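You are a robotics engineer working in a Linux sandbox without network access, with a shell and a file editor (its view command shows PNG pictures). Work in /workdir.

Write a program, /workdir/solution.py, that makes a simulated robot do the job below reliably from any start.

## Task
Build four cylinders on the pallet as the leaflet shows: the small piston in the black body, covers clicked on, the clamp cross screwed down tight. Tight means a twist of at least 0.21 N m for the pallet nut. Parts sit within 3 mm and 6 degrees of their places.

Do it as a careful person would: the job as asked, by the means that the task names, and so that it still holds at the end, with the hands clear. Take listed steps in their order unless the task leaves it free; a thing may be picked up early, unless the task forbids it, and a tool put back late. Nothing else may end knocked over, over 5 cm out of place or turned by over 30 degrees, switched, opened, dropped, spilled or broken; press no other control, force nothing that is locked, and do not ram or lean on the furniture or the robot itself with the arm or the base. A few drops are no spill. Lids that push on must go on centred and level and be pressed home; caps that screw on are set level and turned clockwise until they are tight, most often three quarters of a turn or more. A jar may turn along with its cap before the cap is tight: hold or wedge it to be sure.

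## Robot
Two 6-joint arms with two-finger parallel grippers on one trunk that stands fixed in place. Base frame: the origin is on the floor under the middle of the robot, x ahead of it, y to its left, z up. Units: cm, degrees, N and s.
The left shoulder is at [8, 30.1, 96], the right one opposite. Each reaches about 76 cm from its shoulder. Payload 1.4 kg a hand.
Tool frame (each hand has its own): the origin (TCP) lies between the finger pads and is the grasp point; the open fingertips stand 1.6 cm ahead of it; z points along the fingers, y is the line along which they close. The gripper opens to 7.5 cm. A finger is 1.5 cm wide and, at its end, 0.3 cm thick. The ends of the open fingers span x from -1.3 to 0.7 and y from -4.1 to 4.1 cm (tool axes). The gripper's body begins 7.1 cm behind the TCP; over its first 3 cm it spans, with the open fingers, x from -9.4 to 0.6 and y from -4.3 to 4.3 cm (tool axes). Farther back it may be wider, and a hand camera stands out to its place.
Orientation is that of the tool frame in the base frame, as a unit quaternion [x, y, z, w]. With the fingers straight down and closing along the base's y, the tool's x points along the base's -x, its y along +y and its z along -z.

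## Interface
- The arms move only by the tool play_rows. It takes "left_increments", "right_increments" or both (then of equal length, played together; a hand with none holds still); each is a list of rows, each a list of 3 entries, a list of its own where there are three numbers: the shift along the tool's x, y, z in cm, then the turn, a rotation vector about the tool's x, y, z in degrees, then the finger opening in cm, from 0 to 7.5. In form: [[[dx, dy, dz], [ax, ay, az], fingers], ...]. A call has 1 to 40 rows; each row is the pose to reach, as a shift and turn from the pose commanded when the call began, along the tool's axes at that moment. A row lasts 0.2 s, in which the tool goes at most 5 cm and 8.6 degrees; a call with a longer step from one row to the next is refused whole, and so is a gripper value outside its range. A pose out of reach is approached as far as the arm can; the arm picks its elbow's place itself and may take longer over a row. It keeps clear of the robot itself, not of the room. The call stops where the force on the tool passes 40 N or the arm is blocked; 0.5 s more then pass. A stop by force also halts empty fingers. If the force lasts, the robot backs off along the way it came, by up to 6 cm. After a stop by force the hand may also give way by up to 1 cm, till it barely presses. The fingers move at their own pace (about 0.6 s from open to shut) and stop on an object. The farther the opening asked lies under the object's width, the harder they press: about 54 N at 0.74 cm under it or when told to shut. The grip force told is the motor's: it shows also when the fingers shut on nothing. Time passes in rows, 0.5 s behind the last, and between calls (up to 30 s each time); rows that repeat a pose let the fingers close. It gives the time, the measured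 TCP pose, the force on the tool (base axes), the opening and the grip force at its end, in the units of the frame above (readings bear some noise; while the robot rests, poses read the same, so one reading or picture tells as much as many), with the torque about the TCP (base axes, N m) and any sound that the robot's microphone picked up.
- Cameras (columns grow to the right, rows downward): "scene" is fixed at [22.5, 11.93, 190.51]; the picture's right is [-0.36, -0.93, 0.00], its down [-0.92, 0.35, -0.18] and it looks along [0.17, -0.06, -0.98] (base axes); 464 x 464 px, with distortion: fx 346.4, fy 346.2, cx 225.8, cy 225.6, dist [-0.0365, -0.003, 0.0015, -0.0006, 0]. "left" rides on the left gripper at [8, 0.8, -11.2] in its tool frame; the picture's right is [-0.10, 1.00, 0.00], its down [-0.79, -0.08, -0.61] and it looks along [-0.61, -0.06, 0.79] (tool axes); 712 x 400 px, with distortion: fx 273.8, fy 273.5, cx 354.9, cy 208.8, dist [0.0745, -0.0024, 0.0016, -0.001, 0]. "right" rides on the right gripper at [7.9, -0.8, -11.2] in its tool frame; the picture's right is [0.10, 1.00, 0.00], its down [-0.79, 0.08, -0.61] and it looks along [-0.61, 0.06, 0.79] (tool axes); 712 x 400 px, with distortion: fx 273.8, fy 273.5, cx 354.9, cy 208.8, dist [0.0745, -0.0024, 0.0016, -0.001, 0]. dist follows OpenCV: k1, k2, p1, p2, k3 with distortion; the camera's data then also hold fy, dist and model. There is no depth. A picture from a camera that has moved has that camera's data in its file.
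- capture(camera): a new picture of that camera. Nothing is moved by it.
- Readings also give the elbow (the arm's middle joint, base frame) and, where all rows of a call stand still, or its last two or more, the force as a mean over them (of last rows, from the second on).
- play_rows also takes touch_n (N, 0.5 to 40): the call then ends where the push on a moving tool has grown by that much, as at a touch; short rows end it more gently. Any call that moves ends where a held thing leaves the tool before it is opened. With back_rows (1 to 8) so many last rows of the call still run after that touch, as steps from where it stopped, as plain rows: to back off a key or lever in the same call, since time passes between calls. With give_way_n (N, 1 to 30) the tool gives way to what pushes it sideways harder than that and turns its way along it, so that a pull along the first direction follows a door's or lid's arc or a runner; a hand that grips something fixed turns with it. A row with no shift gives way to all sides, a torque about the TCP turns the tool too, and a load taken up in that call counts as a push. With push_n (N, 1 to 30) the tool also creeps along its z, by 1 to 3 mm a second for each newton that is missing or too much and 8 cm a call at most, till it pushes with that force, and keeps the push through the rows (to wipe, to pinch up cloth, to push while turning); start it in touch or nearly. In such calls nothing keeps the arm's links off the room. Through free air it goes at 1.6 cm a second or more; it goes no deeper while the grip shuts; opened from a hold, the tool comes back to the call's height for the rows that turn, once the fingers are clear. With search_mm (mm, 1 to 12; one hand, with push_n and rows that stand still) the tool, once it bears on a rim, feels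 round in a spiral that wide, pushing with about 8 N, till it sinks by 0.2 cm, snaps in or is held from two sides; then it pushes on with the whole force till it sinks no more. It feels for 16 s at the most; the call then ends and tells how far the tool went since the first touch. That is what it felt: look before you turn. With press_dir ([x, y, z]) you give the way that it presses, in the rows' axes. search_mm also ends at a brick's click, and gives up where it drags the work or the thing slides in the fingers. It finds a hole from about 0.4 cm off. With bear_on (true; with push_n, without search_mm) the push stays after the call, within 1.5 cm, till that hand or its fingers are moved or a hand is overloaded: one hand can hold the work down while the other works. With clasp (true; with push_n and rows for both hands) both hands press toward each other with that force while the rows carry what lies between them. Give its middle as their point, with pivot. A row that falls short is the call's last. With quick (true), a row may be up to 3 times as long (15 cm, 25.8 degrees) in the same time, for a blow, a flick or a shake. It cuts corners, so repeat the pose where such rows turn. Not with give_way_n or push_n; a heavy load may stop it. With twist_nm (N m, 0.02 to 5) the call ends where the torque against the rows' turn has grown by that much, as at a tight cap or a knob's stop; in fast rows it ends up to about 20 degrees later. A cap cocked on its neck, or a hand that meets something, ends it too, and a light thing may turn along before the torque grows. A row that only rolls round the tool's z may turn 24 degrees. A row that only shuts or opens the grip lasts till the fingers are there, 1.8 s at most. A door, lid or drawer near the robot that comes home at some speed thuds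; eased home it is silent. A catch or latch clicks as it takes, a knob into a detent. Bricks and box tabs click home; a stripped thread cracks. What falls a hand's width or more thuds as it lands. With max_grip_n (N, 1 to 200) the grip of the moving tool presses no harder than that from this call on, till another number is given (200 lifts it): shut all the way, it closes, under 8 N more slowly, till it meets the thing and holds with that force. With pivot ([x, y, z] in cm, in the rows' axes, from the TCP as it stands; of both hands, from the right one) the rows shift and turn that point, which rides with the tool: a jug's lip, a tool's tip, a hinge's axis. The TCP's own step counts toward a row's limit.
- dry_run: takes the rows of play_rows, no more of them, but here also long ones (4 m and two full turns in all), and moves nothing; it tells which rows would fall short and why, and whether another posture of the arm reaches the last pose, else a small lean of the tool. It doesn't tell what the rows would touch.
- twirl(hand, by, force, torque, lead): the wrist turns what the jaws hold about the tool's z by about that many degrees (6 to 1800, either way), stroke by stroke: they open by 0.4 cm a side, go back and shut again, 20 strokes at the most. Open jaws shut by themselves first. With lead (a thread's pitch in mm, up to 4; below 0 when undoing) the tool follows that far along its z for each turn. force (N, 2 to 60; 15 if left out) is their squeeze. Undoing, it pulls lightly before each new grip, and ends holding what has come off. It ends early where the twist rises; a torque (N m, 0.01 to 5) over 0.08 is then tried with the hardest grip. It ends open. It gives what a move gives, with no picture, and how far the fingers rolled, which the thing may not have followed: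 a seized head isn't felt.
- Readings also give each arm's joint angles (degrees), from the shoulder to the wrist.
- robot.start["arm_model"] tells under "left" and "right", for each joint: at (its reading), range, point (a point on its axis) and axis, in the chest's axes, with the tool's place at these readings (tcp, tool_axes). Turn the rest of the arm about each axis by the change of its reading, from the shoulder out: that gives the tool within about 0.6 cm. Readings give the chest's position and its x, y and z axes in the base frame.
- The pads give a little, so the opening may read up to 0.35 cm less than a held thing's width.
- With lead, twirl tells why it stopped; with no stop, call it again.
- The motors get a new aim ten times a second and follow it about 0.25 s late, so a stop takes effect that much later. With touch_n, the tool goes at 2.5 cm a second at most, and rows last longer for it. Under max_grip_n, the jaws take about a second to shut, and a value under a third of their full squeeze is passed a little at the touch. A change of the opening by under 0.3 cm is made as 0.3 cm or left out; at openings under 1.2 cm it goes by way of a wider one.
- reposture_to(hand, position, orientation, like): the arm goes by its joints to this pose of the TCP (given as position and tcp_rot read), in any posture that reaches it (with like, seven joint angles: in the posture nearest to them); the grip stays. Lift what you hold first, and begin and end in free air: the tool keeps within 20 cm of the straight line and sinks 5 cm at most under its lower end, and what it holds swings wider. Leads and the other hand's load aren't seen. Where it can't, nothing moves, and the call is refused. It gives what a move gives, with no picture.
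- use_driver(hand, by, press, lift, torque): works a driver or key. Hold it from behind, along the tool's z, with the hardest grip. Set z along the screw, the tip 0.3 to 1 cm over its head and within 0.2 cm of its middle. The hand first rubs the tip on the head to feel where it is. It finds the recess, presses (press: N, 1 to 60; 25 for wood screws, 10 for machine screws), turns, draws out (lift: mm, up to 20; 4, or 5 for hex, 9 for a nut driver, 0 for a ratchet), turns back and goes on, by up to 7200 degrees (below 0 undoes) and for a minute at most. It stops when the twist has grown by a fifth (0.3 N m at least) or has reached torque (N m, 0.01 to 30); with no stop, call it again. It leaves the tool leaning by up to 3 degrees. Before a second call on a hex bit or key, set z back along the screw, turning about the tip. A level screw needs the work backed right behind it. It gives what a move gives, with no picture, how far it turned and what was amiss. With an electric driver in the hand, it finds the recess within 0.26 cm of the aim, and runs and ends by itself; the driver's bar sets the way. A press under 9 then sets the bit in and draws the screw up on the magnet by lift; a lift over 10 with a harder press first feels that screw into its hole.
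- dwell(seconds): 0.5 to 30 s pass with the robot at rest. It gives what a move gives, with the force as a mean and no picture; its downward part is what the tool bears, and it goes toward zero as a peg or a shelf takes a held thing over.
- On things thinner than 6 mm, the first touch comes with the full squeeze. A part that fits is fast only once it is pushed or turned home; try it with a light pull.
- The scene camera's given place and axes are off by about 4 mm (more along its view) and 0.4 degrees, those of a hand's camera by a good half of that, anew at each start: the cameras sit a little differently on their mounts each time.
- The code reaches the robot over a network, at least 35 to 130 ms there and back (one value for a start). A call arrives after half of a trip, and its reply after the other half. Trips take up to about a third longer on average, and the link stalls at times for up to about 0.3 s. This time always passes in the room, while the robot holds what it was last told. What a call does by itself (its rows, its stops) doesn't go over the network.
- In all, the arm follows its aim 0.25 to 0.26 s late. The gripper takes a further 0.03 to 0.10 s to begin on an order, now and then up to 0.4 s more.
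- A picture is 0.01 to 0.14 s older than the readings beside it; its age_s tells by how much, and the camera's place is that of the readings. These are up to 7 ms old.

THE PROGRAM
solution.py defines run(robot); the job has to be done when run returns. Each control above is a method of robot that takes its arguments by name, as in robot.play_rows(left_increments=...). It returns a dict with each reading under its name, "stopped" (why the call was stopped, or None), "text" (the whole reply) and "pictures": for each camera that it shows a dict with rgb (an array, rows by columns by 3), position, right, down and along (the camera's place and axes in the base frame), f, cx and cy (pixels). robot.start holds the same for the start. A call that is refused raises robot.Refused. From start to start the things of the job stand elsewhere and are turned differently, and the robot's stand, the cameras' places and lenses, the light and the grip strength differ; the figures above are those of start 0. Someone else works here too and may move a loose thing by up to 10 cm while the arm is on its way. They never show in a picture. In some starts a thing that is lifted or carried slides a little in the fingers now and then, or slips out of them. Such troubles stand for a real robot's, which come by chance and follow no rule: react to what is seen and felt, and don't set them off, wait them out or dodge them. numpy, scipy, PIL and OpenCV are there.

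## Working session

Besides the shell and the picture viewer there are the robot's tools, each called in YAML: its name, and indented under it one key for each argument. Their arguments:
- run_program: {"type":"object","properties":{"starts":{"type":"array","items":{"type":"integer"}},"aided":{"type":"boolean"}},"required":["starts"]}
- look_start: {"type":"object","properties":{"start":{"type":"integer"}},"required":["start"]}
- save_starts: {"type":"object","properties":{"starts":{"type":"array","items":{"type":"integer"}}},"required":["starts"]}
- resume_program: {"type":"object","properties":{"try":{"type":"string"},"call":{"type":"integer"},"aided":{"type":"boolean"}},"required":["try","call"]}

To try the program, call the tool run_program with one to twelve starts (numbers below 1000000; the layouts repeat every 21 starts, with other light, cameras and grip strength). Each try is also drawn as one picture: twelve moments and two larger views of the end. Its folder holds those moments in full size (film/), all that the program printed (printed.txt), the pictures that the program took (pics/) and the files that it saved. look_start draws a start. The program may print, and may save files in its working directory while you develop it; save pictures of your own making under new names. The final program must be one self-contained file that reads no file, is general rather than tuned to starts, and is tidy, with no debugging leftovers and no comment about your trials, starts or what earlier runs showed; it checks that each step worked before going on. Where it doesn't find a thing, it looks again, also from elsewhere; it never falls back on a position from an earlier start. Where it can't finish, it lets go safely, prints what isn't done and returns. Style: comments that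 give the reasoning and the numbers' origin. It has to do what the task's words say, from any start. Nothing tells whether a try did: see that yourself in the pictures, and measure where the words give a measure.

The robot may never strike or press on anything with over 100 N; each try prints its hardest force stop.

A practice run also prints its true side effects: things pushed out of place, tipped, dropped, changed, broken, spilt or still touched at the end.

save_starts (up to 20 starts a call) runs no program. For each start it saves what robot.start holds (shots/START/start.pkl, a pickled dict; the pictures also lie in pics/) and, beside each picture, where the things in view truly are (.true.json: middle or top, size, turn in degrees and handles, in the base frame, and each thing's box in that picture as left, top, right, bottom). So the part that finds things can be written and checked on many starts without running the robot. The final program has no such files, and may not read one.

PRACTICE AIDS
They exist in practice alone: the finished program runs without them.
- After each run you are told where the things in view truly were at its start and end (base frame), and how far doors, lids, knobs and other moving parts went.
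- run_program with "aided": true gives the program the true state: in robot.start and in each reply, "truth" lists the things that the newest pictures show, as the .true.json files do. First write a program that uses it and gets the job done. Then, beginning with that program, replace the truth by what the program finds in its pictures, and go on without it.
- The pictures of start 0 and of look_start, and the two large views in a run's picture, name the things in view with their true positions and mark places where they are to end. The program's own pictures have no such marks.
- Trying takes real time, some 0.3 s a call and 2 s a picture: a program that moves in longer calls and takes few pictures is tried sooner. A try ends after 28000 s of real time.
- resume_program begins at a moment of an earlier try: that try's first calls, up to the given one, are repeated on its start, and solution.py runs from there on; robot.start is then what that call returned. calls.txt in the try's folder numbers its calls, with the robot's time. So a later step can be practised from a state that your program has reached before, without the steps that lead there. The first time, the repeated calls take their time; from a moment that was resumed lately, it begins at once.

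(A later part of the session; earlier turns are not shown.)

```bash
        """How many pixels points move along their normals in the picture, per cm along the camera's axes."""
        here = self.project(points)
        return np.stack([((self.project(points + 1e-3 * e) - here) * normals).sum(1) for e in np.eye(3)], 1) * 1e3


def pixel_slopes(points, pull, frame):
    """The same for shifts and turns (degrees) of the points along and about the axes of frame."""
    return np.c_[pull @ frame[:3, :3], np.radians(np.cross(points - frame[:3, 3], pull) @ frame[:3, :3])]


def peaks(strength, steps):
    """Local maxima along each row, placed between the samples by a parabola: (places, heights), 0 high elsewhere."""
    before, at, after = strength[:, :-2], strength[:, 1:-1], strength[:, 2:]
    peak = (at >= before) & (at > after) & (before > 0) & (after > 0)
    return steps[1:-1] + (steps[1] - steps[0]) / 2 * (after - before) / np.maximum(2 * at - before - after, 1e-6) * peak, at * peak


class Edges:
    """The edges that the first `count` of things should show in a picture; poses are in the camera's frame."""

    def __init__(self, picture, things, count, gap=3.0, outline_only=False):
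        self.picture = picture
        columns = []
        for i, (shape, at) in enumerate(things[:count]):
            points, along, number = shape.edges(-at[:3, 3] @ at[:3, :3], gap / picture.focal[0])
            columns.append((points, carry(at, points), along @ at[:3, :3].T, number, np.full(len(points), i)))
        own, points, along, number, owner = [np.concatenate(column) for column in zip(*columns)]
        pixels = picture.project(points)
        way = picture.project(points + 0.01 * along) - pixels
        normal = unit(np.c_[-way[:, 1], way[:, 0]])
        index = np.flatnonzero(picture.inside(pixels, 3) & (points[:, 2] > 2))
        depth = cast(things, points[index] / points[index, 2:])[0]
        index = index[depth > points[index, 2] - 0.03]
        # What lies just to either side tells whether there is an edge at all, and between which colours.  A crease
        # within one colour is weak, and of use only where no change of colour lies within two pixels.
        sides = picture.rays(np.concatenate([pixels[index] + k * normal[index] for k in (-0.25, 0.25, -2, 2)]))
        depth, stuff, facing, which = [np.array(np.split(column, 4)) for column in cast(things, sides)]
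        change = stuff[0] != stuff[1]
        crease = ((facing[2] * facing[3]).sum(1) < 0.5) | (abs(depth[0] - depth[1]) > 0.8)
        crease &= ((facing[0] * facing[1]).sum(1) < 0.85) | (abs(depth[0] - depth[1]) > 0.8)
        keep = change | (crease & (stuff[2:] == stuff[0]).all(0) & (not outline_only))
        keep &= ~((stuff == FINGER) & (depth < points[index, 2] + 1.0)).any(0)
        stuff = stuff[:2]
        index, self.stuff, self.change = index[keep], stuff[:, keep], change[keep]
        self.own, self.points, self.number, self.owner = own[index], points[index], number[index], owner[index]
        self.pixels, self.normal = pixels[index], normal[index]
        step = COLOUR[self.stuff[1]] - COLOUR[self.stuff[0]]
        self.way = unit(step)
        # Bare metal mirrors its surroundings, and like colours differ by shading only: such edges have no known sign.
        metal = np.isin(self.stuff, (STEEL, COIL, SILVER)).any(0)
        self.signed = (norm(step, axis=1) > np.where(metal, 110, 35)) & (self.stuff != VOID).all(0)
        self.weight = np.where(self.signed, 1.0, np.where(self.change, 0.6, 0.3))

    def strength(self, slope):
        """How well colour slopes (edge, place, colour) agree with each edge."""
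        size = norm(slope, axis=-1)
        along = (slope * self.way[:, None]).sum(-1)
        return np.where(self.signed[:, None], size * np.clip(along / (size + 1e-6) / 0.7, 0, 1), size)

    def best_shift(self, reach):
        """The shift in the picture, up to reach pixels, that lays most of the edges on edges of the right kind."""
        step = 1 if reach <= 8 else 2
        rgb = cv2.GaussianBlur(self.picture.rgb, (0, 0), 0.6 * step)
        slopes = [cv2.Sobel(rgb, -1, dx, 1 - dx, scale=1 / 8) for dx in (1, 0)]
        span = np.arange(-(reach // step), reach // step + 1) * step
        shifts = np.stack(np.meshgrid(span, span), -1).reshape(-1, 2)
        shifts = shifts[norm(shifts, axis=1) <= reach]
        some = self.pick(np.flatnonzero(self.change)[::max(1, self.change.sum() // 250)])
        u, v = np.moveaxis(np.rint(some.pixels).astype(int)[:, None] + shifts, -1, 0)
        u, v = u.clip(0, self.picture.width - 1), v.clip(0, self.picture.height - 1)
        across = slopes[0][v, u] * some.normal[:, :1, None] + slopes[1][v, u] * some.normal[:, 1:, None]
        along = slopes[1][v, u] * some.normal[:, :1, None] - slopes[0][v, u] * some.normal[:, 1:, None]
        s = np.maximum(some.strength(across) - 0.7 * norm(along, axis=-1), 0)
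        score = some.weight @ (s / (s + 8.0)) * (1 - 0.15 * (norm(shifts, axis=1) / reach) ** 2)
        return shifts[score.argmax()].astype(float)

    def pick(self, index):
        out = copy.copy(self)
        for name, value in vars(self).items():
            if name != "picture":
                setattr(out, name, value[:, index] if name == "stuff" else value[index])
        return out

    def candidates(self, reach, shift):
        """Along each edge's normal: places (pixels from the edge) where the colour changes fastest, and how fast,
        in grey levels per pixel."""
        steps = np.arange(-reach - 1, reach + 1.01, 0.5)
        along = self.normal[:, ::-1] * [1, -1]
        line = (self.pixels + shift)[:, None] + steps[:, None] * self.normal[:, None]
        light = sum(self.picture.sample(self.picture.light, line + k * along[:, None]) for k in (-1.2, 0, 1.2)).clip(1) / 3
        slope = (light[:, 2:] - light[:, :-2]) / (2 * np.sqrt(light.mean(1, keepdims=True)))
        place, strength = peaks(self.strength(slope) * self.picture.inside(line[:, 1:-1], 1), steps[1:-1])
        return place + (self.normal @ shift)[:, None], strength


class Fit:
    """Moves things (in the camera's frame) till their edges lie on the picture's.

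    The unknowns are steps of six numbers: one of the whole room against the camera, then one of each thing in its
    own frame; `doubt` is their covariance.  The last `carried` things ride with the camera, and so does `hand`;
    `room` and `hand` only hide things or give them a background.
    """

    def __init__(self, picture, things, doubt, room=(), hand=(), carried=0, reaches=(4, 2), search=0):
        count = len(things)
        prior = inv(doubt)
        self.state, self.doubt = np.zeros(len(prior)), doubt
        self.poses, motion = [at for _, at in things], np.eye(4)
        self.shares, self.counts, self.edges = np.zeros(count), np.zeros(count), None
        for stage, reach in enumerate(reaches):
            scene = [(shape, at) for (shape, _), at in zip(things, self.poses)]
            scene += [(shape, motion @ at) for shape, at in room] + list(hand)
            edges = Edges(picture, scene, count, gap=4.0 if reach > 4 else 3.0, outline_only=reach > 4)
            if edges.change.sum() < 6:
                return
            shift = edges.best_shift(search) if search and stage == 0 else np.zeros(2)
            place, strength = edges.candidates(reach, shift)
            # Grain makes slopes of 2 or 3 grey levels; of two edges near each other the stronger is liked better.
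            firm, liking = strength ** 2 / (strength ** 2 + 5.0 ** 2), strength / (strength + 15.0)
            rows, offset = np.arange(len(place)), edges.normal @ shift
            points, here = edges.points, np.zeros(len(place))
            for width in np.geomspace(0.7 * reach, max(0.5, 0.2 * reach), 5):
                j = (liking * np.exp(-0.5 * ((place - offset[:, None]) / (1.5 * width)) ** 2)).argmax(1)
                aim = place[rows, j]
                weight = edges.weight * firm[rows, j] / (1 + ((aim - offset) / width) ** 2) ** 2
                pull = picture.pull(points, edges.normal)
                slopes = np.zeros((len(points), len(prior)))
                slopes[:, :6] = pixel_slopes(points, pull, motion) * (edges.owner < count - carried)[:, None]
                for i, at in enumerate(self.poses):
                    own = edges.owner == i
                    slopes[own, 6 + 6 * i:12 + 6 * i] = pixel_slopes(points[own], pull[own], at)
                information = slopes.T @ (slopes * weight[:, None]) + prior
                self.state += np.linalg.solve(information, slopes.T @ (weight * (aim - here)) - prior @ self.state)
                motion = step_pose(self.state[:6])
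                self.poses = [(motion if i < count - carried else np.eye(4)) @ at @ step_pose(self.state[6 + 6 * i:12 + 6 * i])
                              for i, (_, at) in enumerate(things)]
                stack = np.array(self.poses)[edges.owner]
                points = np.einsum("kij,kj->ki", stack[:, :3, :3], edges.own) + stack[:, :3, 3]
                offset = here = ((picture.project(points) - edges.pixels) * edges.normal).sum(1)
        self.edges, self.doubt = edges, inv(information)
        # An edge counts as found where a clear change of colour lies within a pixel of it.
        self.found = (abs(aim - here) < 1.0) & (strength[rows, j] > 4.0)
        worth = edges.weight * np.where(edges.change, 1.0, 0.5)
        self.counts = np.bincount(edges.owner, worth, count)
        self.shares = np.bincount(edges.owner, worth * self.found, count) / np.maximum(self.counts, 1e-6)


E
cat > src/s45_hand.py <<'E'
# ---------------------------------------------------------------- the hand
# Tool frame.  One finger at opening 0, level by level: z, its far edge's x, its inner and its outer face's y.

FINGER_LEVELS = ((1.4, -0.45, 0.0, 0.25), (-1.5, -2.7, 0.0, 0.7), (-5.2, -6.1, 0.2, 2.3), (-7.2, -9.0, 0.2, 2.7))
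FINGER_NEAR = 0.72
# Its outline as the hand's camera sees it: down the outer edge, along the tip and up the inner face's far edge.
FINGER_OUTLINE = np.array([(0.75, 2.13, -4.88), (0.75, 1.29, -2.88), (0.75, 0.68, -1.42), (0.75, 0.22, 1.14), (0.77, 0.0, 1.34),
                           (-0.3, -0.06, 1.25), (-1.82, -0.04, -0.38), (-3.33, 0.07, -2.08), (-4.78, 0.16, -3.68)])


def make_finger(side):
    """A finger's solid, 0.06 cm too large so that it masks safely."""
    shape = Shape()
    for pair in zip(FINGER_LEVELS[:-1], FINGER_LEVELS[1:]):
        shape.block(FINGER, [(x, side * y, z) for z, far, inner, outer in pair
                             for x in (FINGER_NEAR + 0.1, far) for y in (inner - 0.06, outer + 0.1)])
    return shape.block(FINGER, [(x, side * y, z) for x in (1.0, -9.0) for y in (-4.6, 2.9) for z in (-5.9, -7.6)])


FINGERS = {side: make_finger(side) for side in (1, -1)}
PALM = Shape().block(FINGER, [(x, y, z) for x in (-9.4, 1.2) for y in (-4.6, 4.6) for z in (-13.0, -6.6)])


def hand_solids(tool, opening):
    return [(PALM, tool)] + [(FINGERS[side], tool @ pose((0, side * opening / 2, 0))) for side in (1, -1)]


def fit_mount(pictures, mount, opening):
    """Where the camera truly sits in the tool frame, from the open fingers' outline in its pictures.

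    The given place is off by about 0.25 cm and 0.25 degrees.  The fingers stay put in the pictures while all else
    moves, so the brightest value of each pixel shows them dark on a light ground.
    """
    picture = pictures[0]
    light = np.max([p.light.mean(2) for p in pictures], 0)
    share = (np.arange(8)[:, None] + 0.5) / 8
    pieces = [(a + share * (b - a), np.tile(unit(b - a), (8, 1))) for a, b in zip(FINGER_OUTLINE[:-1], FINGER_OUTLINE[1:])
              if norm(b - a) > 0.5]
    own, along = [np.concatenate(column) for column in zip(*pieces)]
    side = np.repeat([1.0, -1.0], len(own))[:, None]
    own, along = [np.r_[v, v * [1, -1, 1]] for v in (own + [0, opening / 2, 0], along)]
    prior, state = np.diag(1 / np.repeat([0.25, 0.25], 3) ** 2), np.zeros(6)
    for reach in (16, 12, 8, 5, 3, 2, 2):
        tool = inv(mount) @ step_pose(state)
        points = carry(tool, own)
        pixels = picture.project(points)
        way = picture.project(carry(tool, own + 0.01 * along)) - pixels
        outward = unit(np.c_[-way[:, 1], way[:, 0]]) * side
        steps = np.arange(-reach - 1, reach + 1.01, 0.5)
        line = picture.sample(light, pixels[:, None] + steps[:, None] * outward[:, None])
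        place, strength = peaks((line[:, 2:] - line[:, :-2]).clip(0), steps[1:-1])
        j = (np.arange(len(place)), strength.argmax(1))
        weight = 4.0 * (strength[j] > 500) / (1 + (place[j] / (0.4 * reach)) ** 2)
        slopes = pixel_slopes(points, picture.pull(points, outward), tool)
        state += np.linalg.solve(slopes.T @ (slopes * weight[:, None]) + prior, slopes.T @ (weight * place[j]) - prior @ state)
    return inv(step_pose(state)) @ mount, float(np.mean((abs(place[j]) < 1) & (weight > 0)))


E
cat > src/s50_kin.py <<'E'
# ---------------------------------------------------------------- the arms' geometry
# Lengths are those of robot.start["arm_model"].  side is +1 for the left arm and -1 for the right one.

UPPER_ARM, FOREARM, FOREARM_BEND, WRIST_LINK = 26.4, 25.225, 13.76, 7.4
SHOULDER_OUT = 2.0
WRIST_TO_TCP = np.array([4.4, 0.0, 16.63])


def root_of(side):
    return np.array([6.0, 30.0 * side, 96.0])


def orient(yaw, tilt):
    """Tool axes with the fingers closing on a level line, tipped up from straight down by tilt, toward yaw."""
    return turn([0, 0, yaw]) @ turn([0, -tilt, 0]) @ np.diag([-1.0, 1.0, -1.0])


def joint_frames(side, q):
    """The frame behind each joint; the joints turn about their z, y, y, y, x and z."""
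    links = (pose(root_of(side), turn([0, 0, -side * q[0]])), pose((SHOULDER_OUT, 0, 0), turn([0, q[1], 0])),
             pose((0, 0, UPPER_ARM), turn([0, q[2] - FOREARM_BEND, 0])), pose((0, 0, FOREARM), turn([0, q[3] + FOREARM_BEND, 0])),
             pose((0, 0, WRIST_LINK), turn([-side * (q[4] - 90), 0, 0])), pose((0, 0, 0), turn([0, 0, -side * q[5]])))
    return list(itertools.accumulate(links, np.matmul))


def tool_for(side, q):
    return joint_frames(side, q)[-1] @ pose(WRIST_TO_TCP)


def joints_for(side, at):
    """Joint angles for tool poses, and how far from the shoulder they put the wrist (cm)."""
    x, z = at[..., :3, 0], at[..., :3, 2]
    w = at[..., :3, 3] - at[..., :3, :3] @ WRIST_TO_TCP - root_of(side)
    ahead = unit(w * [1, 1, 0])
    across = np.cross(UP, ahead)
    pitch = np.arctan2((z * ahead).sum(-1), -z[..., 2])
    r = norm(w[..., :2], axis=-1) - SHOULDER_OUT - WRIST_LINK * np.sin(pitch)
    h = w[..., 2] + WRIST_LINK * np.cos(pitch)
    stretch = np.hypot(r, h)
    bend = np.arccos(np.clip((stretch ** 2 - UPPER_ARM ** 2 - FOREARM ** 2) / (2 * UPPER_ARM * FOREARM), -1, 1))
    shoulder = np.arctan2(r, h) - np.arctan2(FOREARM * np.sin(bend), UPPER_ARM + FOREARM * np.cos(bend))
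    unrolled = -(ahead * np.cos(pitch)[..., None] + UP * np.sin(pitch)[..., None])
    roll = np.arctan2((x * np.cross(z, unrolled)).sum(-1), (x * unrolled).sum(-1))
    q = np.degrees([-side * np.arctan2(w[..., 1], w[..., 0]), shoulder, bend, np.pi - pitch - shoulder - bend,
                    side * np.arcsin(np.clip((z * across).sum(-1), -1, 1)), -side * roll])
    return np.moveaxis(q, 0, -1) + [0, 0, FOREARM_BEND, -FOREARM_BEND, 90, 0], stretch


class Errors:
    """Why a hand isn't where it is read: offsets of the joints, the arm's root and the tool, and sag under weight.

    The last six numbers take up what is left over in one posture; they fade as the arm leaves it.
    """

    SPREAD = np.r_[[1.5, 1.5, 1.5, 3.5, 3.5, 3.5], [0.6] * 3, [0.6] * 3, [0.25] * 3, [0.4] * 3, [0.6] * 3, [0.07] * 3, [0.12] * 3]
    LOCAL = slice(21, 27)

    def __init__(self, side):
        self.side, self.values, self.posture = side, np.zeros(len(self.SPREAD)), np.zeros(6)

    def fading(self, q):
        return np.exp(-norm(q - self.posture) / 25.0)

    def parts(self, q, values):
        """The joints' offsets, and the poses in front of and behind the arm."""
        frames = joint_frames(self.side, q)
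        # The shoulder, the elbow and the wrist sag by the level distance to the hand; 40 cm gives the stated number.
        levers = [(frames[5][:3, 3] + 8 * frames[5][:3, 2] - f[:3, 3]) @ frames[0][:3, 0] / 40 for f in frames[1:4]]
        root = pose(root_of(self.side))
        return (values[:6] + np.r_[0, values[18:21] * levers, 0, 0], root @ step_pose(values[6:12]) @ inv(root),
                step_pose(values[12:18] + values[self.LOCAL] * self.fading(q)))

    def true(self, read, values=None):
        q = joints_for(self.side, read)[0]
        offsets, front, back = self.parts(q, self.values if values is None else values)
        return front @ tool_for(self.side, q + offsets) @ inv(tool_for(self.side, q)) @ read @ back

    def read(self, true):
        """The reading at which the tool is truly at this pose, or None beyond the arm's length."""
        q = joints_for(self.side, true)[0]
        for _ in range(3):
            offsets, front, back = self.parts(q, self.values)
            q, stretch = joints_for(self.side, inv(front) @ true @ inv(back))
            q = q - offsets
        return tool_for(self.side, q) if stretch < UPPER_ARM + FOREARM else None


E
cat > src/s55_find.py <<'E'
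# ---------------------------------------------------------------- finding parts in a picture


def colour_maps(picture):
    """For each colour name, the pixels that may be of it.  Ratios between the channels hardly change in a shadow."""
    r, g, b = np.moveaxis(cv2.GaussianBlur(picture.rgb, (0, 0), 0.5) + 4, -1, 0)
    warm, yellow, bright = np.log(r / g), np.log(g / b), (r + g + b) / 386
    wood = (abs(warm - 0.205) < 0.1) & (abs(yellow - 0.36) < 0.13) & (bright > 0.45) & (bright < 1.45)
    plain = (abs(warm - 0.03) < 0.17) & (abs(yellow) < 0.24)
    red = (warm > 0.6) & (yellow < 0.2)
    black = (bright < 0.56) & (yellow < 0.33) & (warm > -0.25)
    brass = (yellow > 0.52) & (warm > 0.18) & (warm < 0.7)
    return {"wood": wood, "not wood": ~wood & ~brass & (warm > -0.2), "white": plain & (bright > 0.85), "grey": plain & (bright > 0.3),
            "dark grey": (abs(warm + 0.04) < 0.2) & (abs(yellow + 0.06) < 0.25) & (bright > 0.25) & (bright < 1.15),
            "red": red, "orange": (warm > 0.55) & (yellow > 0.1), "blue": (warm < -0.22) & (yellow < -0.25),
            "yellow": (yellow > 0.7) & (warm < 0.5), "black": black, "not black": ~black, "brass": brass, "not brass": ~brass}


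class Search:
    """Tries each kind of part at all places of the bench top that one picture shows."""

    def __init__(self, picture, eye, solids):
        self.picture, self.eye, self.to_camera = picture, eye, inv(eye)
        self.maps = colour_maps(picture)
        # How far away the known things and the fingers are, at every third pixel.
        u, v = np.meshgrid(np.arange(1, picture.width + 1, 3), np.arange(1, picture.height + 1, 3))
        self.rays = picture.rays(np.c_[u.ravel(), v.ravel()])
        self.known = np.full(u.shape, 1e4, np.float32)
        self.explain(solids)

    def explain(self, solids):
        depth = cast(solids, self.rays)[0].reshape(self.known.shape).astype(np.float32)
        self.known = np.minimum(self.known, cv2.erode(depth, np.ones((3, 3))))

    def test(self, places, points, colour):
        """For points of a part at each place (x, y, yaw): how many can be seen, and how many of those have the colour."""
        c, s = np.cos(places[:, 2:]), np.sin(places[:, 2:])
        spots = np.stack([places[:, :1] + c * points[:, 0] - s * points[:, 1], places[:, 1:2] + s * points[:, 0] + c * points[:, 1],
                          TABLE_Z + points[:, 2] + 0 * c], -1)
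        spots = carry(self.to_camera, spots)
        pixels = self.picture.project(spots)
        seen = self.picture.inside(pixels, 1) & (spots[..., 2] > 3)
        u, v = np.moveaxis(np.rint(pixels * seen[..., None]).astype(int), -1, 0)
        seen &= self.known[v // 3, u // 3] > spots[..., 2] + 1.5
        return seen.sum(1), (seen & self.maps[colour][v, u]).sum(1)

    def places(self, kind, middle, reach):
        """Likely poses of the kind within reach of middle, the best first, with their scores."""
        gap = np.clip(0.25 * kind.radius, 0.22, 0.5 if kind is CROSS else 0.9)
        x, y = [a.ravel() for a in np.meshgrid(*[np.arange(m - reach, m + reach, gap) for m in middle])]
        # Beyond 50 cm a spring is under 9 pixels wide, and within 18 degrees of level all things hide each other.
        away = np.hypot(x - self.eye[0, 3], y - self.eye[1, 3])
        near = (away < min(50 if kind.radius < 2.1 else 60, 3.1 * (self.eye[2, 3] - TABLE_Z))) & (np.hypot(x - middle[0], y - middle[1]) < reach)
        places = np.c_[x, y, np.arctan2(self.eye[1, 3] - y, self.eye[0, 3] - x)][near]
        colour, points = kind.probes[0]
        if kind.period:
            hub = np.r_[ring(0.9, 1.0, 4)] if kind is CROSS else ring(4.0, 0.9, 8)
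            seen, right = self.test(places, hub, colour)
            places = places[(right >= 0.45 * seen) & (right >= 3)]
            yaws = np.radians(np.arange(0, min(kind.period, 180), 7.5))
            places = np.c_[np.repeat(places[:, :2], len(yaws), 0), np.tile(yaws, len(places))]
        else:
            places = places[self.test(places, points[[0, len(points) // 2]], colour)[1] > 0]
        score = np.ones(len(places))
        for colour, points in kind.probes + [("wood", kind.around)]:
            seen, right = self.test(places, points, colour)
            share = right / np.maximum(seen, 1)
            keep = (share >= 0.65) & (seen >= 0.55 * len(points))
            places, score = places[keep], (score * share * (seen / len(points)) ** 0.2)[keep]
        found = []
        while len(places) and len(found) < kind.count + 2:
            best = places[score.argmax()]
            close = norm(places[:, :2] - best[:2], axis=1) < 1.5 * kind.radius
            # All places that do about as well surround the true one.
            top = close & (score > 0.93 * score.max())
            found.append((upright(*places[top, :2].mean(0), TABLE_Z, np.degrees(best[2])), score.max()))
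            places, score = places[~close], score[~close]
        return found


E
cat > src/s60_world.py <<'E'
# ---------------------------------------------------------------- what is where


class Thing:
    def __init__(self, kind, at, slot):
        self.kind, self.at, self.slot = kind, at, slot
        self.placed, self.sightings, self.misses = False, 0, 0


class Eye:
    """A hand's camera: its mount as given and as found, and the errors of the arm that carries it."""

    def __init__(self, side, given_mount, slot):
        self.errors, self.slot = Errors(side), slot
        self.given_mount = self.mount = given_mount
        self.gain, self.opening = None, 7.5
        # The thing in the fingers, its pose in the tool frame and the covariance of that pose.
        self.load = self.hold = self.hold_doubt = None


class View:
    """What one picture told: per thing its pose, the share of its edges that were found, and how many there were."""

    def __init__(self, picture, eye):
        self.picture, self.eye = picture, eye
        self.read = picture.read @ inv(eye.given_mount)
        self.poses, self.shares, self.counts = {}, {}, {}

    def camera(self, values=None):
        return self.eye.errors.true(self.read, values) @ self.eye.mount

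    def hand(self):
        return hand_solids(inv(self.eye.mount), self.eye.opening)

    def shows(self, thing):
        return self.shares.get(thing, 0) >= least_share(thing.kind) and self.counts[thing] >= 4


def least_share(kind):
    """The share of its edges that a thing shows where it truly is.  Bare metal shows fewer."""
    return 0.45 if kind in (SPRING, BODIES[SILVER], LARGE_PISTON, SMALL_PISTON) else 0.55


class World:
    """A Kalman filter over both arms' errors and the x, y and yaw of all things, fed by the hands' pictures."""

    # What a single picture gets wrong about a thing however many edges it shows: cm and degrees.
    SCATTER = np.array([0.025, 0.025, 0.025, 0.15, 0.15, 0.15])

    def __init__(self):
        self.doubt = np.diag(np.tile(Errors.SPREAD, 2) ** 2)
        self.eyes, self.things = [], []

    def add_eye(self, side, given_mount):
        self.eyes.append(Eye(side, given_mount, len(self.eyes) * len(Errors.SPREAD)))
        return self.eyes[-1]

    def add(self, kind, at, spread):
        self.things.append(Thing(kind, at, len(self.doubt)))
        self.doubt = np.pad(self.doubt, (0, 3))
        self.put(self.things[-1], at, spread)
        return self.things[-1]

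    def put(self, thing, at, spread):
        """The thing now stands upright here, give or take spread (cm)."""
        own = slice(thing.slot, thing.slot + 3)
        self.doubt[own] = self.doubt[:, own] = 0
        yaw_spread = min(np.degrees(spread / thing.kind.radius), 6.0) if thing.kind.period else 0.01
        self.doubt[own, own] = np.diag([spread, spread, yaw_spread]) ** 2
        thing.at, thing.misses = upright(*at[:3, 3], yaw_of(at)), 0

    def standing(self):
        return [t for t in self.things if all(t is not eye.load for eye in self.eyes)]

    def all_of(self, kind):
        return [t for t in self.things if t.kind is kind]

    def open_view(self, eye, data):
        view = View(Picture(data, eye.gain), eye)
        eye.gain = view.picture.gain
        errors = eye.errors
        q = joints_for(errors.side, view.read)[0]
        kept = errors.fading(q)
        local = np.arange(len(Errors.SPREAD))[Errors.LOCAL] + eye.slot
        errors.values[Errors.LOCAL] *= kept
        errors.posture = q
        self.doubt[local] *= kept
        self.doubt[:, local] *= kept
        self.doubt[local, local] += (1 - kept ** 2) * Errors.SPREAD[Errors.LOCAL] ** 2
        return view

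    def in_view(self, view):
        to_camera = inv(view.camera())
        found = []
        for thing in self.standing():
            middle = carry(to_camera @ thing.at, UP * thing.kind.height / 2)
            corners = carry(to_camera @ thing.at, np.r_[ring(thing.kind.radius, 0, 6), [UP * thing.kind.height]])
            if norm(middle) < 55 and (view.picture.inside(view.picture.project(corners), 0) & (corners[:, 2] > 3)).any():
                found.append(thing)
        return found

    def fit(self, view, things, scatter):
        """Fits the things and the load to the view.  Returns the fit, and its unknowns' slopes and covariance."""
        eye, camera = view.eye, view.camera()
        to_camera, values = inv(camera), eye.errors.values
        slopes = np.zeros((6 + 6 * len(things), len(self.doubt)))
        for k, e in enumerate(np.eye(len(values))):
            slopes[:6, eye.slot + k] = step_of(inv(view.camera(values + 0.01 * e)) @ camera) * 100
        for i, thing in enumerate(things):
            slopes[6 + 6 * i:8 + 6 * i, thing.slot:thing.slot + 2] = thing.at[:2, :2].T
            slopes[11 + 6 * i, thing.slot + 2] = 1
        spread = [[0.01] * 6] + [scatter.get(t, self.SCATTER * (4 if t.kind is SPRING else 1)) for t in things]
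        doubt = slopes @ self.doubt @ slopes.T + np.diag(np.concatenate(spread) ** 2)
        solids = [(t.kind.shape, to_camera @ t.at) for t in things]
        # The first search along each edge reaches over two standard deviations of where the things show.
        shifts = [np.sqrt(np.trace(doubt[:3, :3]) + np.trace(doubt[6 + 6 * i:9 + 6 * i, 6 + 6 * i:9 + 6 * i])) / norm(at[:3, 3])
                  for i, (_, at) in enumerate(solids)]
        pixels = 1.2 * view.picture.focal[0] * (max(shifts, default=0) + np.radians(np.sqrt(np.trace(doubt[3:6, 3:6]))))
        reaches = [r for r in (13, 8, 5) if r < 1.6 * pixels] + [4, 2]
        full = doubt
        if eye.load:
            solids.append((eye.load.kind.shape, inv(eye.mount) @ eye.hold))
            full = block_diag(doubt, eye.hold_doubt)
        room = [(t.kind.shape, to_camera @ t.at) for t in self.in_view(view) if t not in things and not t.misses]
        fit = Fit(view.picture, solids, full, room + [(TABLE, to_camera @ pose(UP * TABLE_Z))], view.hand(), int(bool(eye.load)),
                  reaches, int(min(pixels, 40)) if pixels > 8 else 0)
        return fit, slopes, doubt

    def learn(self, view, scatter=None, only=None):
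        """Fits all that the view should show, and takes what fits into the filter."""
        eye, things = view.eye, only or self.in_view(view)
        for _ in range(3):
            if not things and not eye.load:
                return
            fit, slopes, doubt = self.fit(view, things, scatter or {})
            for thing, share, count in zip(things + [eye.load], fit.shares, fit.counts):
                view.shares[thing], view.counts[thing] = share, count
            # A thing that doesn't fit has been moved, or is hidden by something unknown; it mustn't pull the rest.
            wrong = [t for t in things if view.counts[t] >= 4 and not view.shows(t)]
            if not wrong:
                break
            things = [t for t in things if t not in wrong]
        else:
            return
        size = len(doubt)
        gain = self.doubt @ slopes.T @ inv(doubt)
        self.doubt -= gain @ (doubt - fit.doubt[:size, :size]) @ gain.T
        self.doubt = (self.doubt + self.doubt.T) / 2
        change = gain @ fit.state[:size]
        # The errors act on the camera's pose not quite linearly; a second step makes up for that.
        own = slice(eye.slot, eye.slot + len(Errors.SPREAD))
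        camera = view.camera()
        left_over = slopes[:6] @ change - step_of(inv(view.camera(eye.errors.values + change[own])) @ camera)
        change[own] += Errors.SPREAD ** 2 * (slopes[:6, own].T @ np.linalg.solve(slopes[:6, own] * Errors.SPREAD ** 2 @ slopes[:6, own].T, left_over))
        for other in self.eyes:
            other.errors.values += change[other.slot:other.slot + len(Errors.SPREAD)]
        for thing in self.things:
            dx, dy, yaw = change[thing.slot:thing.slot + 3]
            thing.at = moved(thing.at, (dx, dy, 0)) @ upright(0, 0, 0, yaw)
        camera = view.camera()
        for thing, at in zip(things + [eye.load], fit.poses):
            view.poses[thing] = camera @ at
        view.fit = fit

    def confirm(self, view, kind, at):
        """Fits one part by itself near a pose.  Returns the share of its edges found, their number and its pose."""
        camera = view.camera()
        to_camera = inv(camera)
        room = [(t.kind.shape, to_camera @ t.at) for t in self.in_view(view) if not t.misses] + [(TABLE, to_camera @ pose(UP * TABLE_Z))]
        # While the arm's errors are little known, the bench top's height and slope in the picture are so too.
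        own = slice(view.eye.slot, view.eye.slot + 6)
        loose = np.sqrt(np.diag(self.doubt)[own] / Errors.SPREAD[:6] ** 2)[3:5].max()
        doubt = np.diag(np.r_[[0.01] * 6, 0.5, 0.5, 0.05 + 1.5 * loose, [0.2 + 4 * loose] * 2, 5.0 if kind.period else 0.01] ** 2)
        tries = []
        for yaw in (0, 180) if kind.period == 360 else (0,):
            fit = Fit(view.picture, [(kind.shape, to_camera @ at @ upright(0, 0, 0, yaw))], doubt, room, view.hand(),
                      reaches=(13, 8, 5, 3, 2) if kind.period else (4, 3, 2))
            tries.append((fit.shares[0], fit.counts[0], camera @ fit.poses[0]))
        return max(tries, key=lambda found: found[0])
E
sed -i '1,4d' src/s10_geom.py; cat > src/s00_head.py <<'E'
import copy
import itertools

import cv2
import numpy as np
from scipy.linalg import block_diag
from scipy.spatial import ConvexHull
from scipy.spatial.transform import Rotation
E
cat > tmp/d1.py <<'E'
import sys,time,os; sys.path.insert(0,'/workdir'); os.environ['OMP_NUM_THREADS']='1'
from dev import *
globals().update(src())
np.set_printoptions(suppress=True,linewidth=200,precision=2)
st=int(sys.argv[1]); P,L=pics2(6,st); s0=L[0][1]; T=truth(st)
W=World(); ims=[]; labs=[]
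for h,side in(('left',1),('right',-1)):
    m=inv(pose(s0[h+'_position'],Rot.from_quat(s0[h+'_tcp_rot']).as_matrix()))@Picture(s0['pictures'][h]).read
    eye=W.add_eye(side,m); eye.mount,sh=fit_mount([Picture(P[h[0]+str(i)]) for i in (1,0,2)],m,7.5); print('mount',step_of(m@inv(eye.mount)),sh)
    for i in (1,0,2,3,4,5):
        t0=time.time(); v=W.open_view(eye,P[h[0]+str(i)]); W.learn(v); t1=time.time()
        print(h,i,' '.join('%s %.2f/%d'%(t.kind.name[:5],v.shares[t],v.counts[t]) for t in v.shares))
        C=inv(v.camera()); S=Search(v.picture,v.camera(),[(t.kind.shape,C@t.at) for t in W.things]+v.hand())
        for k in KINDS:
            for at,score in S.places(k,(52,5),62):
                sh,n,at2=W.confirm(v,k,at); ok=sh>least_share(k) and n>8 and len(W.all_of(k))<k.count
                d=min(T,key=lambda t:norm(t['centre'][:2]-at2[:2,3]))
                print('     ',k.name,'score %.2f share %.2f n %d'%(score,sh,n),at[:2,3],at2[:3,3],'%.0f'%yaw_of(at2),'OK' if ok else '--',d['name'],d['centre'][:2]-at2[:2,3])
                if ok:
                    t=W.add(k,pose((*at2[:2,3],74),at2[:3,:3]),2.0 if k is BASE else .4); S.explain([(k.shape,C@at2)])
                    if k is BASE: W.learn(v); C=inv(v.camera()); S=Search(v.picture,v.camera(),[(t.kind.shape,C@t.at) for t in W.things]+v.hand())
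        t2=time.time(); W.learn(v); print('   time %.2f %.2f'%(t1-t0,t2-t1),eye.errors.values[:6])
        ims.append(drawfit(v.fit) if hasattr(v,'fit') else v.picture.raw); labs.append(h+str(i))
montage(ims,3,labels=labs,scale=.85)
for t in W.things:
    d=min(T,key=lambda d:norm(d['centre'][:2]-t.at[:2,3])); print(t.kind.name,t.at[:2,3],d['name'],d['centre'][:2]-t.at[:2,3],np.sqrt(np.diag(W.doubt)[t.slot:t.slot+2]))
E
python tmp/d1.py 5
```

```text
mount [-0.23 -0.46 -0.33  0.01  0.22 -0.03] 0.9732142857142857
left 1 
      base plate score 0.99 share 0.77 n 209 [57.65  5.02] [56.78  5.96 74.55] -87 OK cylinder body [-13.78   3.04]
      base plate score 0.56 share 0.03 n 90 [ 26.75 -26.25] [ 27.19 -26.45  74.05] -68 -- large piston [9.61 6.65]
      pallet score 0.37 share 0.11 n 197 [ 26.9  -34.95] [ 27.24 -35.25  74.76] -76 -- small piston [14.26  1.55]
      clamp cross score 0.88 share 0.93 n 127 [ 64.  -14.5] [ 64.25 -14.7   74.08] 9 OK clamp cross [-0.45 -0.6 ]
      cover score 1.00 share 1.00 n 37 [35. -4.] [34.95 -4.33 73.98] 71 OK large piston [  1.85 -15.47]
      cover score 1.00 share 0.98 n 45 [40.5  2.5] [40.68  2.37 73.91] 82 OK cylinder body [2.32 6.63]
      red body score 0.89 share 0.90 n 52 [42.5  8.5] [42.46  8.57 73.93] 88 OK cylinder body [0.54 0.43]
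      black body score 0.57 share 0.06 n 56 [49.5   2.17] [49.64  2.06 74.12] 110 -- cylinder body [-6.64  6.94]
      silver body score 1.00 share 0.38 n 19 [74.89  7.28] [74.84  7.3  73.84] 158 -- clamp cross [-11.04 -22.6 ]
      silver body score 1.00 share 0.20 n 19 [74.62 10.12] [74.5  10.02 73.84] 162 -- cylinder pallet [-11.7   20.18]
      silver body score 1.00 share 0.10 n 21 [74.27 13.36] [74.19 13.42 73.89] 167 -- cylinder pallet [-11.39  16.78]
      nut score 0.69 share 0.26 n 32 [ 44.4 -11. ] [ 44.39 -10.99  73.99] 93 -- return spring [ 7.01 -0.71]
      large piston score 0.67 share 0.80 n 32 [ 37.39 -20.12] [ 37.5  -20.3   74.06] 83 OK large piston [-0.7  0.5]
      small piston score 0.52 share 0.26 n 30 [ 44.52 -12.74] [ 44.56 -12.63  73.83] 93 -- return spring [6.84 0.93]
      spring score 0.77 share 0.05 n 11 [29.6  0.2] [29.57  0.07 74.14] 55 -- cylinder body [13.43  8.93]
      spring score 0.68 share 0.40 n 10 [74.26 26.91] [74.39 26.96 74.22] -165 -- cylinder pallet [-11.59   3.24]
      spring score 0.64 share 0.46 n 8 [74.92 20.  ] [74.8  20.08 73.82] -178 OK cylinder pallet [-12.    10.12]
      spring score 0.64 share 0.43 n 11 [74.7  22.38] [74.85 22.36 74.24] -175 -- cylinder pallet [-12.05   7.84]
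      spring score 0.64 share 0.39 n 11 [74.48 24.51] [74.61 24.62 74.22] -170 -- cylinder pallet [-11.81   5.58]
      spring score 0.64 share 0.12 n 10 [63.37 23.3 ] [63.32 23.28 73.93] -168 -- cylinder pallet [-0.52  6.92]
   time 0.01 1.27 [ 0.32  0.29  0.14  1.38  1.8  -0.45]
left 0 base  0.97/173 clamp 0.97/122 cover 0.93/45 cover 1.00/46 red b 0.76/59 large 0.79/35 sprin 0.15/8
      base plate score 0.61 share 0.04 n 151 [26.  -8.4] [26.28 -8.72 74.09] -110 -- large piston [ 10.52 -11.08]
      base plate score 0.57 share 0.06 n 116 [ 25.1 -30.9] [ 25.05 -31.08  74.25] 100 -- large piston [11.75 11.28]
      pallet score 0.53 share 0.52 n 167 [62.9 28.5] [62.86 29.02 73.83] 66 -- cylinder pallet [-0.06  1.18]
      black body score 0.61 share 0.17 n 36 [28.67  1.83] [28.37  1.95 74.02] 72 -- cylinder body [14.63  7.05]
      silver body score 1.00 share 0.17 n 16 [74.83  9.71] [74.75  9.53 73.84] 176 -- cylinder pallet [-11.95  20.67]
      silver body score 1.00 share 0.14 n 16 [74.7 12.8] [74.69 13.02 73.99] -180 -- cylinder pallet [-11.89  17.18]
      silver body score 1.00 share 0.16 n 22 [74.43 15.7 ] [74.43 15.51 73.99] -175 -- cylinder pallet [-11.63  14.69]
      nut score 0.84 share 1.00 n 15 [ 44.4 -12.2] [ 44.36 -12.19  73.94] 117 OK return spring [7.04 0.49]
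      spring score 1.00 share 0.85 n 9 [ 51.53 -11.53] [ 51.66 -11.57  74.09] 130 OK return spring [-0.26 -0.13]
      spring score 0.77 share 0.31 n 11 [56.15 23.37] [56.14 23.34 73.98] -153 -- cylinder pallet [6.66 6.86]
      spring score 0.69 share 0.36 n 7 [75.58 17.1 ] [75.65 17.11 74.09] -172 -- cylinder pallet [-12.85  13.09]
      spring score 0.66 share 0.35 n 5 [76.74  7.29] [76.62  7.2  73.84] 175 -- clamp cross [-12.82 -22.5 ]
      spring score 0.66 share 0.58 n 5 [74.39 29.05] [74.52 29.06 74.19] -157 -- cylinder pallet [-11.72   1.14]
      spring score 0.64 share 0.44 n 7 [76.57  9.11] [76.73  8.96 74.26] 177 -- cylinder pallet [-13.93  21.24]
   time 0.31 1.02 [-0.47  0.89  0.15  1.11  1.5  -1.91]
left 2 base  0.90/52 cover 0.90/42 cover 0.88/40 red b 0.94/20 large 0.00/0 nut 1.00/26 sprin 0.00/0
      base plate score 0.58 share 0.09 n 149 [24.74 12.84] [24.23 12.49 73.71] -100 -- cylinder cover [10.57  8.81]
      pallet score 0.87 share 0.94 n 252 [62.45 30.3 ] [61.95 30.57 73.88] -92 OK cylinder pallet [ 0.85 -0.37]
      pallet score 0.42 share 0.18 n 163 [79.1 29.4] [79.29 29.26 74.15] -83 -- cylinder pallet [-16.49   0.94]
      cover score 0.93 share 0.95 n 43 [34. 21.] [34.09 20.9  74.03] -134 OK cylinder cover [0.71 0.4 ]
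      cover score 0.86 share 0.95 n 40 [42.5 18.5] [42.46 18.67 73.99] -155 OK cylinder cover [0.64 0.23]
      silver body score 1.00 share 0.77 n 26 [48.   31.25] [47.94 31.2  74.05] -139 OK cylinder body [1.06 0.1 ]
      silver body score 0.98 share 0.16 n 22 [48.85  1.48] [48.74  1.62 73.89] 164 -- cylinder body [-5.74  7.38]
      silver body score 0.95 share 0.43 n 20 [55.68 31.21] [55.68 31.32 74.06] -147 -- cylinder body [-6.68 -0.02]
      spring score 1.00 share 0.80 n 12 [36.82 16.22] [36.94 16.2  74.  ] -154 OK return spring [0.46 0.3 ]
   time 0.08 1.10 [-0.71  1.07 -0.78  2.04  1.53 -2.35]
left 3 base  0.95/47 cover 1.00/29 cover 0.00/0 red b 0.97/32 nut 0.00/0 palle 0.13/3 cover 0.96/44 cover 0.95/41 silve 0.00/0 sprin 0.89/11
      base plate score 0.57 share 0.05 n 136 [24.47 27.6 ] [24.02 27.91 74.06] -100 -- cylinder cover [10.78 -6.61]
      base plate score 0.52 share 0.40 n 83 [ 25.1  -17.85] [ 23.23 -18.52  74.01] 91 -- large piston [13.57 -1.28]
      red body score 0.95 share 0.99 n 42 [41.33 49.67] [41.37 49.71 74.07] -121 OK cylinder body [ 1.33 -0.01]
      black body score 1.00 share 0.96 n 50 [42.75 41.5 ] [42.9  41.65 74.08] -134 OK cylinder body [1.1  0.05]
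      silver body score 0.98 share 0.24 n 26 [49.17 15.67] [49.07 15.94 73.89] 157 -- cylinder cover [-5.97  2.96]
      silver body score 0.87 share 0.16 n 23 [48.95 12.3 ] [48.96 12.26 74.03] 149 -- cylinder body [-5.96 -3.26]
      silver body score 0.71 share 0.12 n 21 [48.5  9. ] [48.57  8.93 74.06] 143 -- cylinder body [-5.57  0.07]
   time 0.10 0.71 [-1.14  0.63 -0.11  2.17  1.12 -2.89]
left 4 base  0.95/83 red b 1.00/13 palle 0.86/136 cover 1.00/30 cover 1.00/32 silve 0.52/33 sprin 0.82/11 red b 0.97/55 black 0.98/55
      base plate score 0.59 share 0.03 n 133 [23.68 49.72] [23.08 49.42 73.9 ] -79 -- cylinder body [19.62  0.28]
      pallet score 0.38 share 0.17 n 216 [79.1 12.3] [78.69 11.7  73.81] -28 -- cylinder pallet [-15.89  18.5 ]
      silver body score 1.00 share 0.19 n 21 [49.58 16.1 ] [49.5  16.23 73.86] 134 -- cylinder cover [-6.4   2.67]
      silver body score 1.00 share 0.14 n 18 [73.  19.5] [72.99 19.5  74.01] 157 -- cylinder pallet [-10.19  10.7 ]
      silver body score 0.92 share 0.10 n 21 [49.45 12.23] [49.41 12.22 73.98] 129 -- cylinder body [-6.41 -3.22]
      small piston score 0.69 share 0.58 n 25 [34.41 63.55] [34.41 63.32 73.85] -106 OK cylinder body [  8.29 -13.62]
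      small piston score 0.52 share 0.30 n 23 [34.41 61.67] [34.55 61.78 74.09] -108 -- cylinder body [  8.15 -12.08]
      spring score 0.50 share 0.40 n 6 [53.36 60.92] [53.32 60.95 73.99] -140 -- cylinder body [-10.62 -11.25]
   time 0.13 0.63 [-1.27  0.77 -0.45  2.4   1.05 -3.17]
left 5 base  0.96/167 sprin 0.33/6 palle 0.84/446 silve 0.57/34
      base plate score 0.41 share 0.13 n 80 [80.9  0.6] [81.05  0.7  74.04] -172 -- clamp cross [-17.25 -16.  ]
      pallet score 0.44 share 0.20 n 157 [83.6 -4.8] [83.62 -4.65 74.01] 79 -- large piston [ -3.32 -18.35]
      pallet score 0.43 share 0.31 n 318 [81.8 27.6] [82.27 28.75 75.09] -174 -- cylinder pallet [-19.47   1.45]
      black body score 0.91 share 0.10 n 50 [50.67 15.83] [50.79 15.83 74.01] 121 -- cylinder cover [-7.69  3.07]
      black body score 0.82 share 0.05 n 49 [57.75 16.5 ] [57.94 16.48 74.08] 135 -- cylinder pallet [ 4.86 13.72]
      black body score 0.76 share 0.15 n 51 [53.75 16.5 ] [54.05 16.42 74.17] 129 -- cylinder cover [-10.95   2.48]
      silver body score 1.00 share 0.17 n 37 [50.44 16.17] [50.38 16.11 73.99] 121 -- cylinder cover [-7.28  2.79]
      silver body score 1.00 share 0.23 n 27 [73.65 23.75] [73.72 23.78 74.04] 163 -- cylinder pallet [-10.92   6.42]
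      silver body score 1.00 share 0.20 n 27 [73.38 27.38] [73.49 27.17 74.13] 168 -- cylinder pallet [-10.69   3.03]
      spring score 0.75 share 0.53 n 9 [74.55 33.24] [74.56 33.44 74.01] 180 OK cylinder pallet [-11.76  -3.24]
      spring score 0.70 share 0.62 n 5 [77.12  6.51] [77.43  6.71 74.13] 144 -- clamp cross [-13.63 -22.01]
      spring score 0.64 share 0.33 n 6 [74.26 31.66] [74.13 31.65 73.9 ] 178 -- cylinder pallet [-11.33  -1.45]
      spring score 0.62 share 0.45 n 5 [75.14 25.28] [74.97 25.53 73.83] 167 -- cylinder pallet [-12.17   4.67]
      spring score 0.62 share 0.41 n 8 [75.14 26.6 ] [75.19 26.66 74.03] 170 -- cylinder pallet [-12.39   3.54]
      spring score 0.62 share 0.24 n 8 [74.92 29.02] [74.93 28.95 74.01] 173 -- cylinder pallet [-12.13   1.25]
   time 0.24 0.90 [-1.24  0.72 -0.76  2.76  1.07 -3.14]
mount [ 0.07 -0.04  0.21  0.08  0.16  0.08] 0.9642857142857143
right 1 base  0.96/184 clamp 0.96/194 cover 0.78/27 cover 1.00/40 red b 0.97/50 nut 1.00/11 sprin 0.48/14 cover 0.93/29 cover 0.87/31 sprin 0.82/10
      base plate score 0.59 share 0.14 n 38 [26.   38.85] [25.75 38.57 73.36] -88 -- cylinder body [18.25  3.13]
      base plate score 0.45 share 0.14 n 95 [26.9 18.6] [26.51 18.48 74.05] -120 -- cylinder cover [8.29 2.82]
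      pallet score 0.51 share 0.26 n 186 [80.3 18.9] [80.41 18.72 73.79] -101 -- cylinder pallet [-17.61  11.48]
      pallet score 0.30 share 0.12 n 154 [87.5 -2.7] [87.42 -2.96 73.88] 49 -- large piston [ -7.12 -20.04]
      silver body score 1.00 share 0.26 n 26 [76.74 -5.98] [76.89 -6.05 74.12] -162 -- clamp cross [-13.09  -9.25]
      silver body score 1.00 share 0.29 n 43 [50.9  -2.35] [50.81 -2.32 74.01] -119 -- return spring [ 0.59 -9.38]
      silver body score 1.00 share 0.37 n 16 [74.72  9.25] [74.74  9.23 73.98] -140 -- cylinder pallet [-11.94  20.97]
      large piston score 1.00 share 0.83 n 35 [ 80.54 -22.21] [ 80.72 -22.21  74.07] 174 OK large piston [-0.42 -0.79]
      spring score 0.77 share 0.61 n 8 [78.39 -6.95] [78.44 -6.81 74.15] -163 -- large piston [  1.86 -16.19]
      spring score 0.77 share 0.22 n 11 [29.6   0.42] [29.57  0.61 74.15] -55 -- cylinder body [13.43  8.39]
      spring score 0.69 share 0.31 n 6 [77.12  8.38] [77.23  8.4  74.17] -143 -- cylinder pallet [-14.43  21.8 ]
      spring score 0.67 share 0.55 n 5 [78.   -4.86] [77.73 -4.7  73.68] -160 -- clamp cross [-13.93 -10.6 ]
      spring score 0.58 share 0.58 n 5 [77.67 -3.05] [77.48 -3.06 73.71] -157 -- clamp cross [-13.68 -12.24]
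      spring score 0.57 share 0.50 n 5 [76.24 10.54] [76.14 10.5  73.8 ] -140 -- cylinder pallet [-13.34  19.7 ]
   time 0.28 0.99 [ 0.94 -0.18  0.02 -0.93  3.24 -1.15]
right 0 base  0.93/151 clamp 0.97/142 cover 0.80/49 cover 0.89/45 red b 0.90/44 nut 0.89/36 sprin 0.84/11 cover 1.00/32 cover 0.92/12 silve 0.00/0 sprin 0.54/10
      base plate score 0.62 share 0.05 n 113 [24.43 11.85] [24.68 11.63 73.72] -75 -- return spring [12.72  4.87]
      base plate score 0.57 share 0.12 n 102 [24.02 41.64] [24.18 42.17 74.96] 107 -- cylinder body [19.82 -0.47]
      silver body score 0.98 share 0.32 n 37 [50.  -1.5] [49.97 -1.66 73.96] -155 -- return spring [  1.43 -10.04]
      silver body score 0.93 share 0.26 n 18 [73.67 11.75] [73.64 11.75 73.96] -153 -- cylinder pallet [-10.84  18.45]
      silver body score 0.92 share 0.20 n 27 [49.6  2. ] [49.53  1.92 73.92] -148 -- cylinder body [-6.53  7.08]
      spring score 0.81 share 0.64 n 7 [78.29 -6.66] [78.58 -6.8  74.39] -176 -- large piston [  1.72 -16.2 ]
      spring score 0.64 share 0.29 n 12 [29.38 -0.9 ] [29.32 -0.82 74.02] -78 -- cylinder body [13.68  9.82]
      spring score 0.63 share 0.62 n 5 [75.73 12.45] [75.7  12.38 73.92] -152 -- cylinder pallet [-12.9   17.82]
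      spring score 0.63 share 0.64 n 7 [76.2  11.49] [76.15 11.63 74.02] -154 -- cylinder pallet [-13.35  18.57]
   time 0.15 0.73 [ 1.27 -0.08 -0.23 -0.5   3.45 -0.84]
right 2 base  0.94/52 clamp 0.00/0 cover 0.91/43 cover 0.95/37 red b 0.96/44 large 0.84/41 nut 1.00/6 sprin 0.00/0 cover 0.93/14 cover 0.00/0 sprin 0.00/0
      base plate score 0.60 share 0.10 n 148 [24.2  -8.85] [23.91 -8.89 73.82] -77 -- large piston [ 12.89 -10.91]
      base plate score 0.58 share 0.10 n 129 [24.2  38.85] [24.02 38.94 74.09] 78 -- cylinder body [19.98  2.76]
      silver body score 1.00 share 0.28 n 22 [49.12 -0.85] [48.99 -1.02 73.89] -164 -- return spring [  2.41 -10.68]
      silver body score 0.94 share 0.15 n 19 [48.64  2.55] [48.54  2.4  73.89] -158 -- cylinder body [-5.54  6.6 ]
      silver body score 0.88 share 0.16 n 22 [48.5  4.5] [48.55  4.46 74.01] -153 -- cylinder body [-5.55  4.54]
      large piston score 1.00 share 0.82 n 31 [ 49.54 -31.92] [ 49.67 -32.02  74.09] 140 OK large piston [-0.57  0.02]
      small piston score 0.89 share 0.97 n 24 [ 42.52 -34.32] [ 42.33 -34.17  73.85] 129 -- small piston [-0.83  0.47]
      spring score 1.00 share 0.92 n 7 [ 60.03 -29.87] [ 60.03 -29.79  73.98] 151 -- return spring [-0.53 -0.21]
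      spring score 0.96 share 0.88 n 6 [ 50.23 -38.19] [ 50.32 -38.2   74.09] 134 -- return spring [-0.72  0.1 ]
      spring score 0.45 share 0.80 n 3 [ 51.16 -39.18] [ 51.24 -39.06  73.97] 134 -- return spring [-1.64  0.96]
   time 0.12 0.90 [ 1.57 -0.25 -0.41 -0.41  3.64 -0.37]
right 3 base  0.00/0 clamp 0.00/0 cover 0.90/38 cover 1.00/16 red b 0.98/18 large 0.82/46 nut 1.00/30 sprin 0.83/10 sprin 0.84/7 large 0.00/0
      base plate score 0.57 share 0.10 n 141 [ 25.49 -21.43] [ 25.22 -21.38  73.79] 104 -- large piston [11.58  1.58]
      base plate score 0.57 share 0.07 n 73 [ 42.02 -50.52] [ 41.71 -50.24  73.66] 89 -- return spring [ 7.89 12.14]
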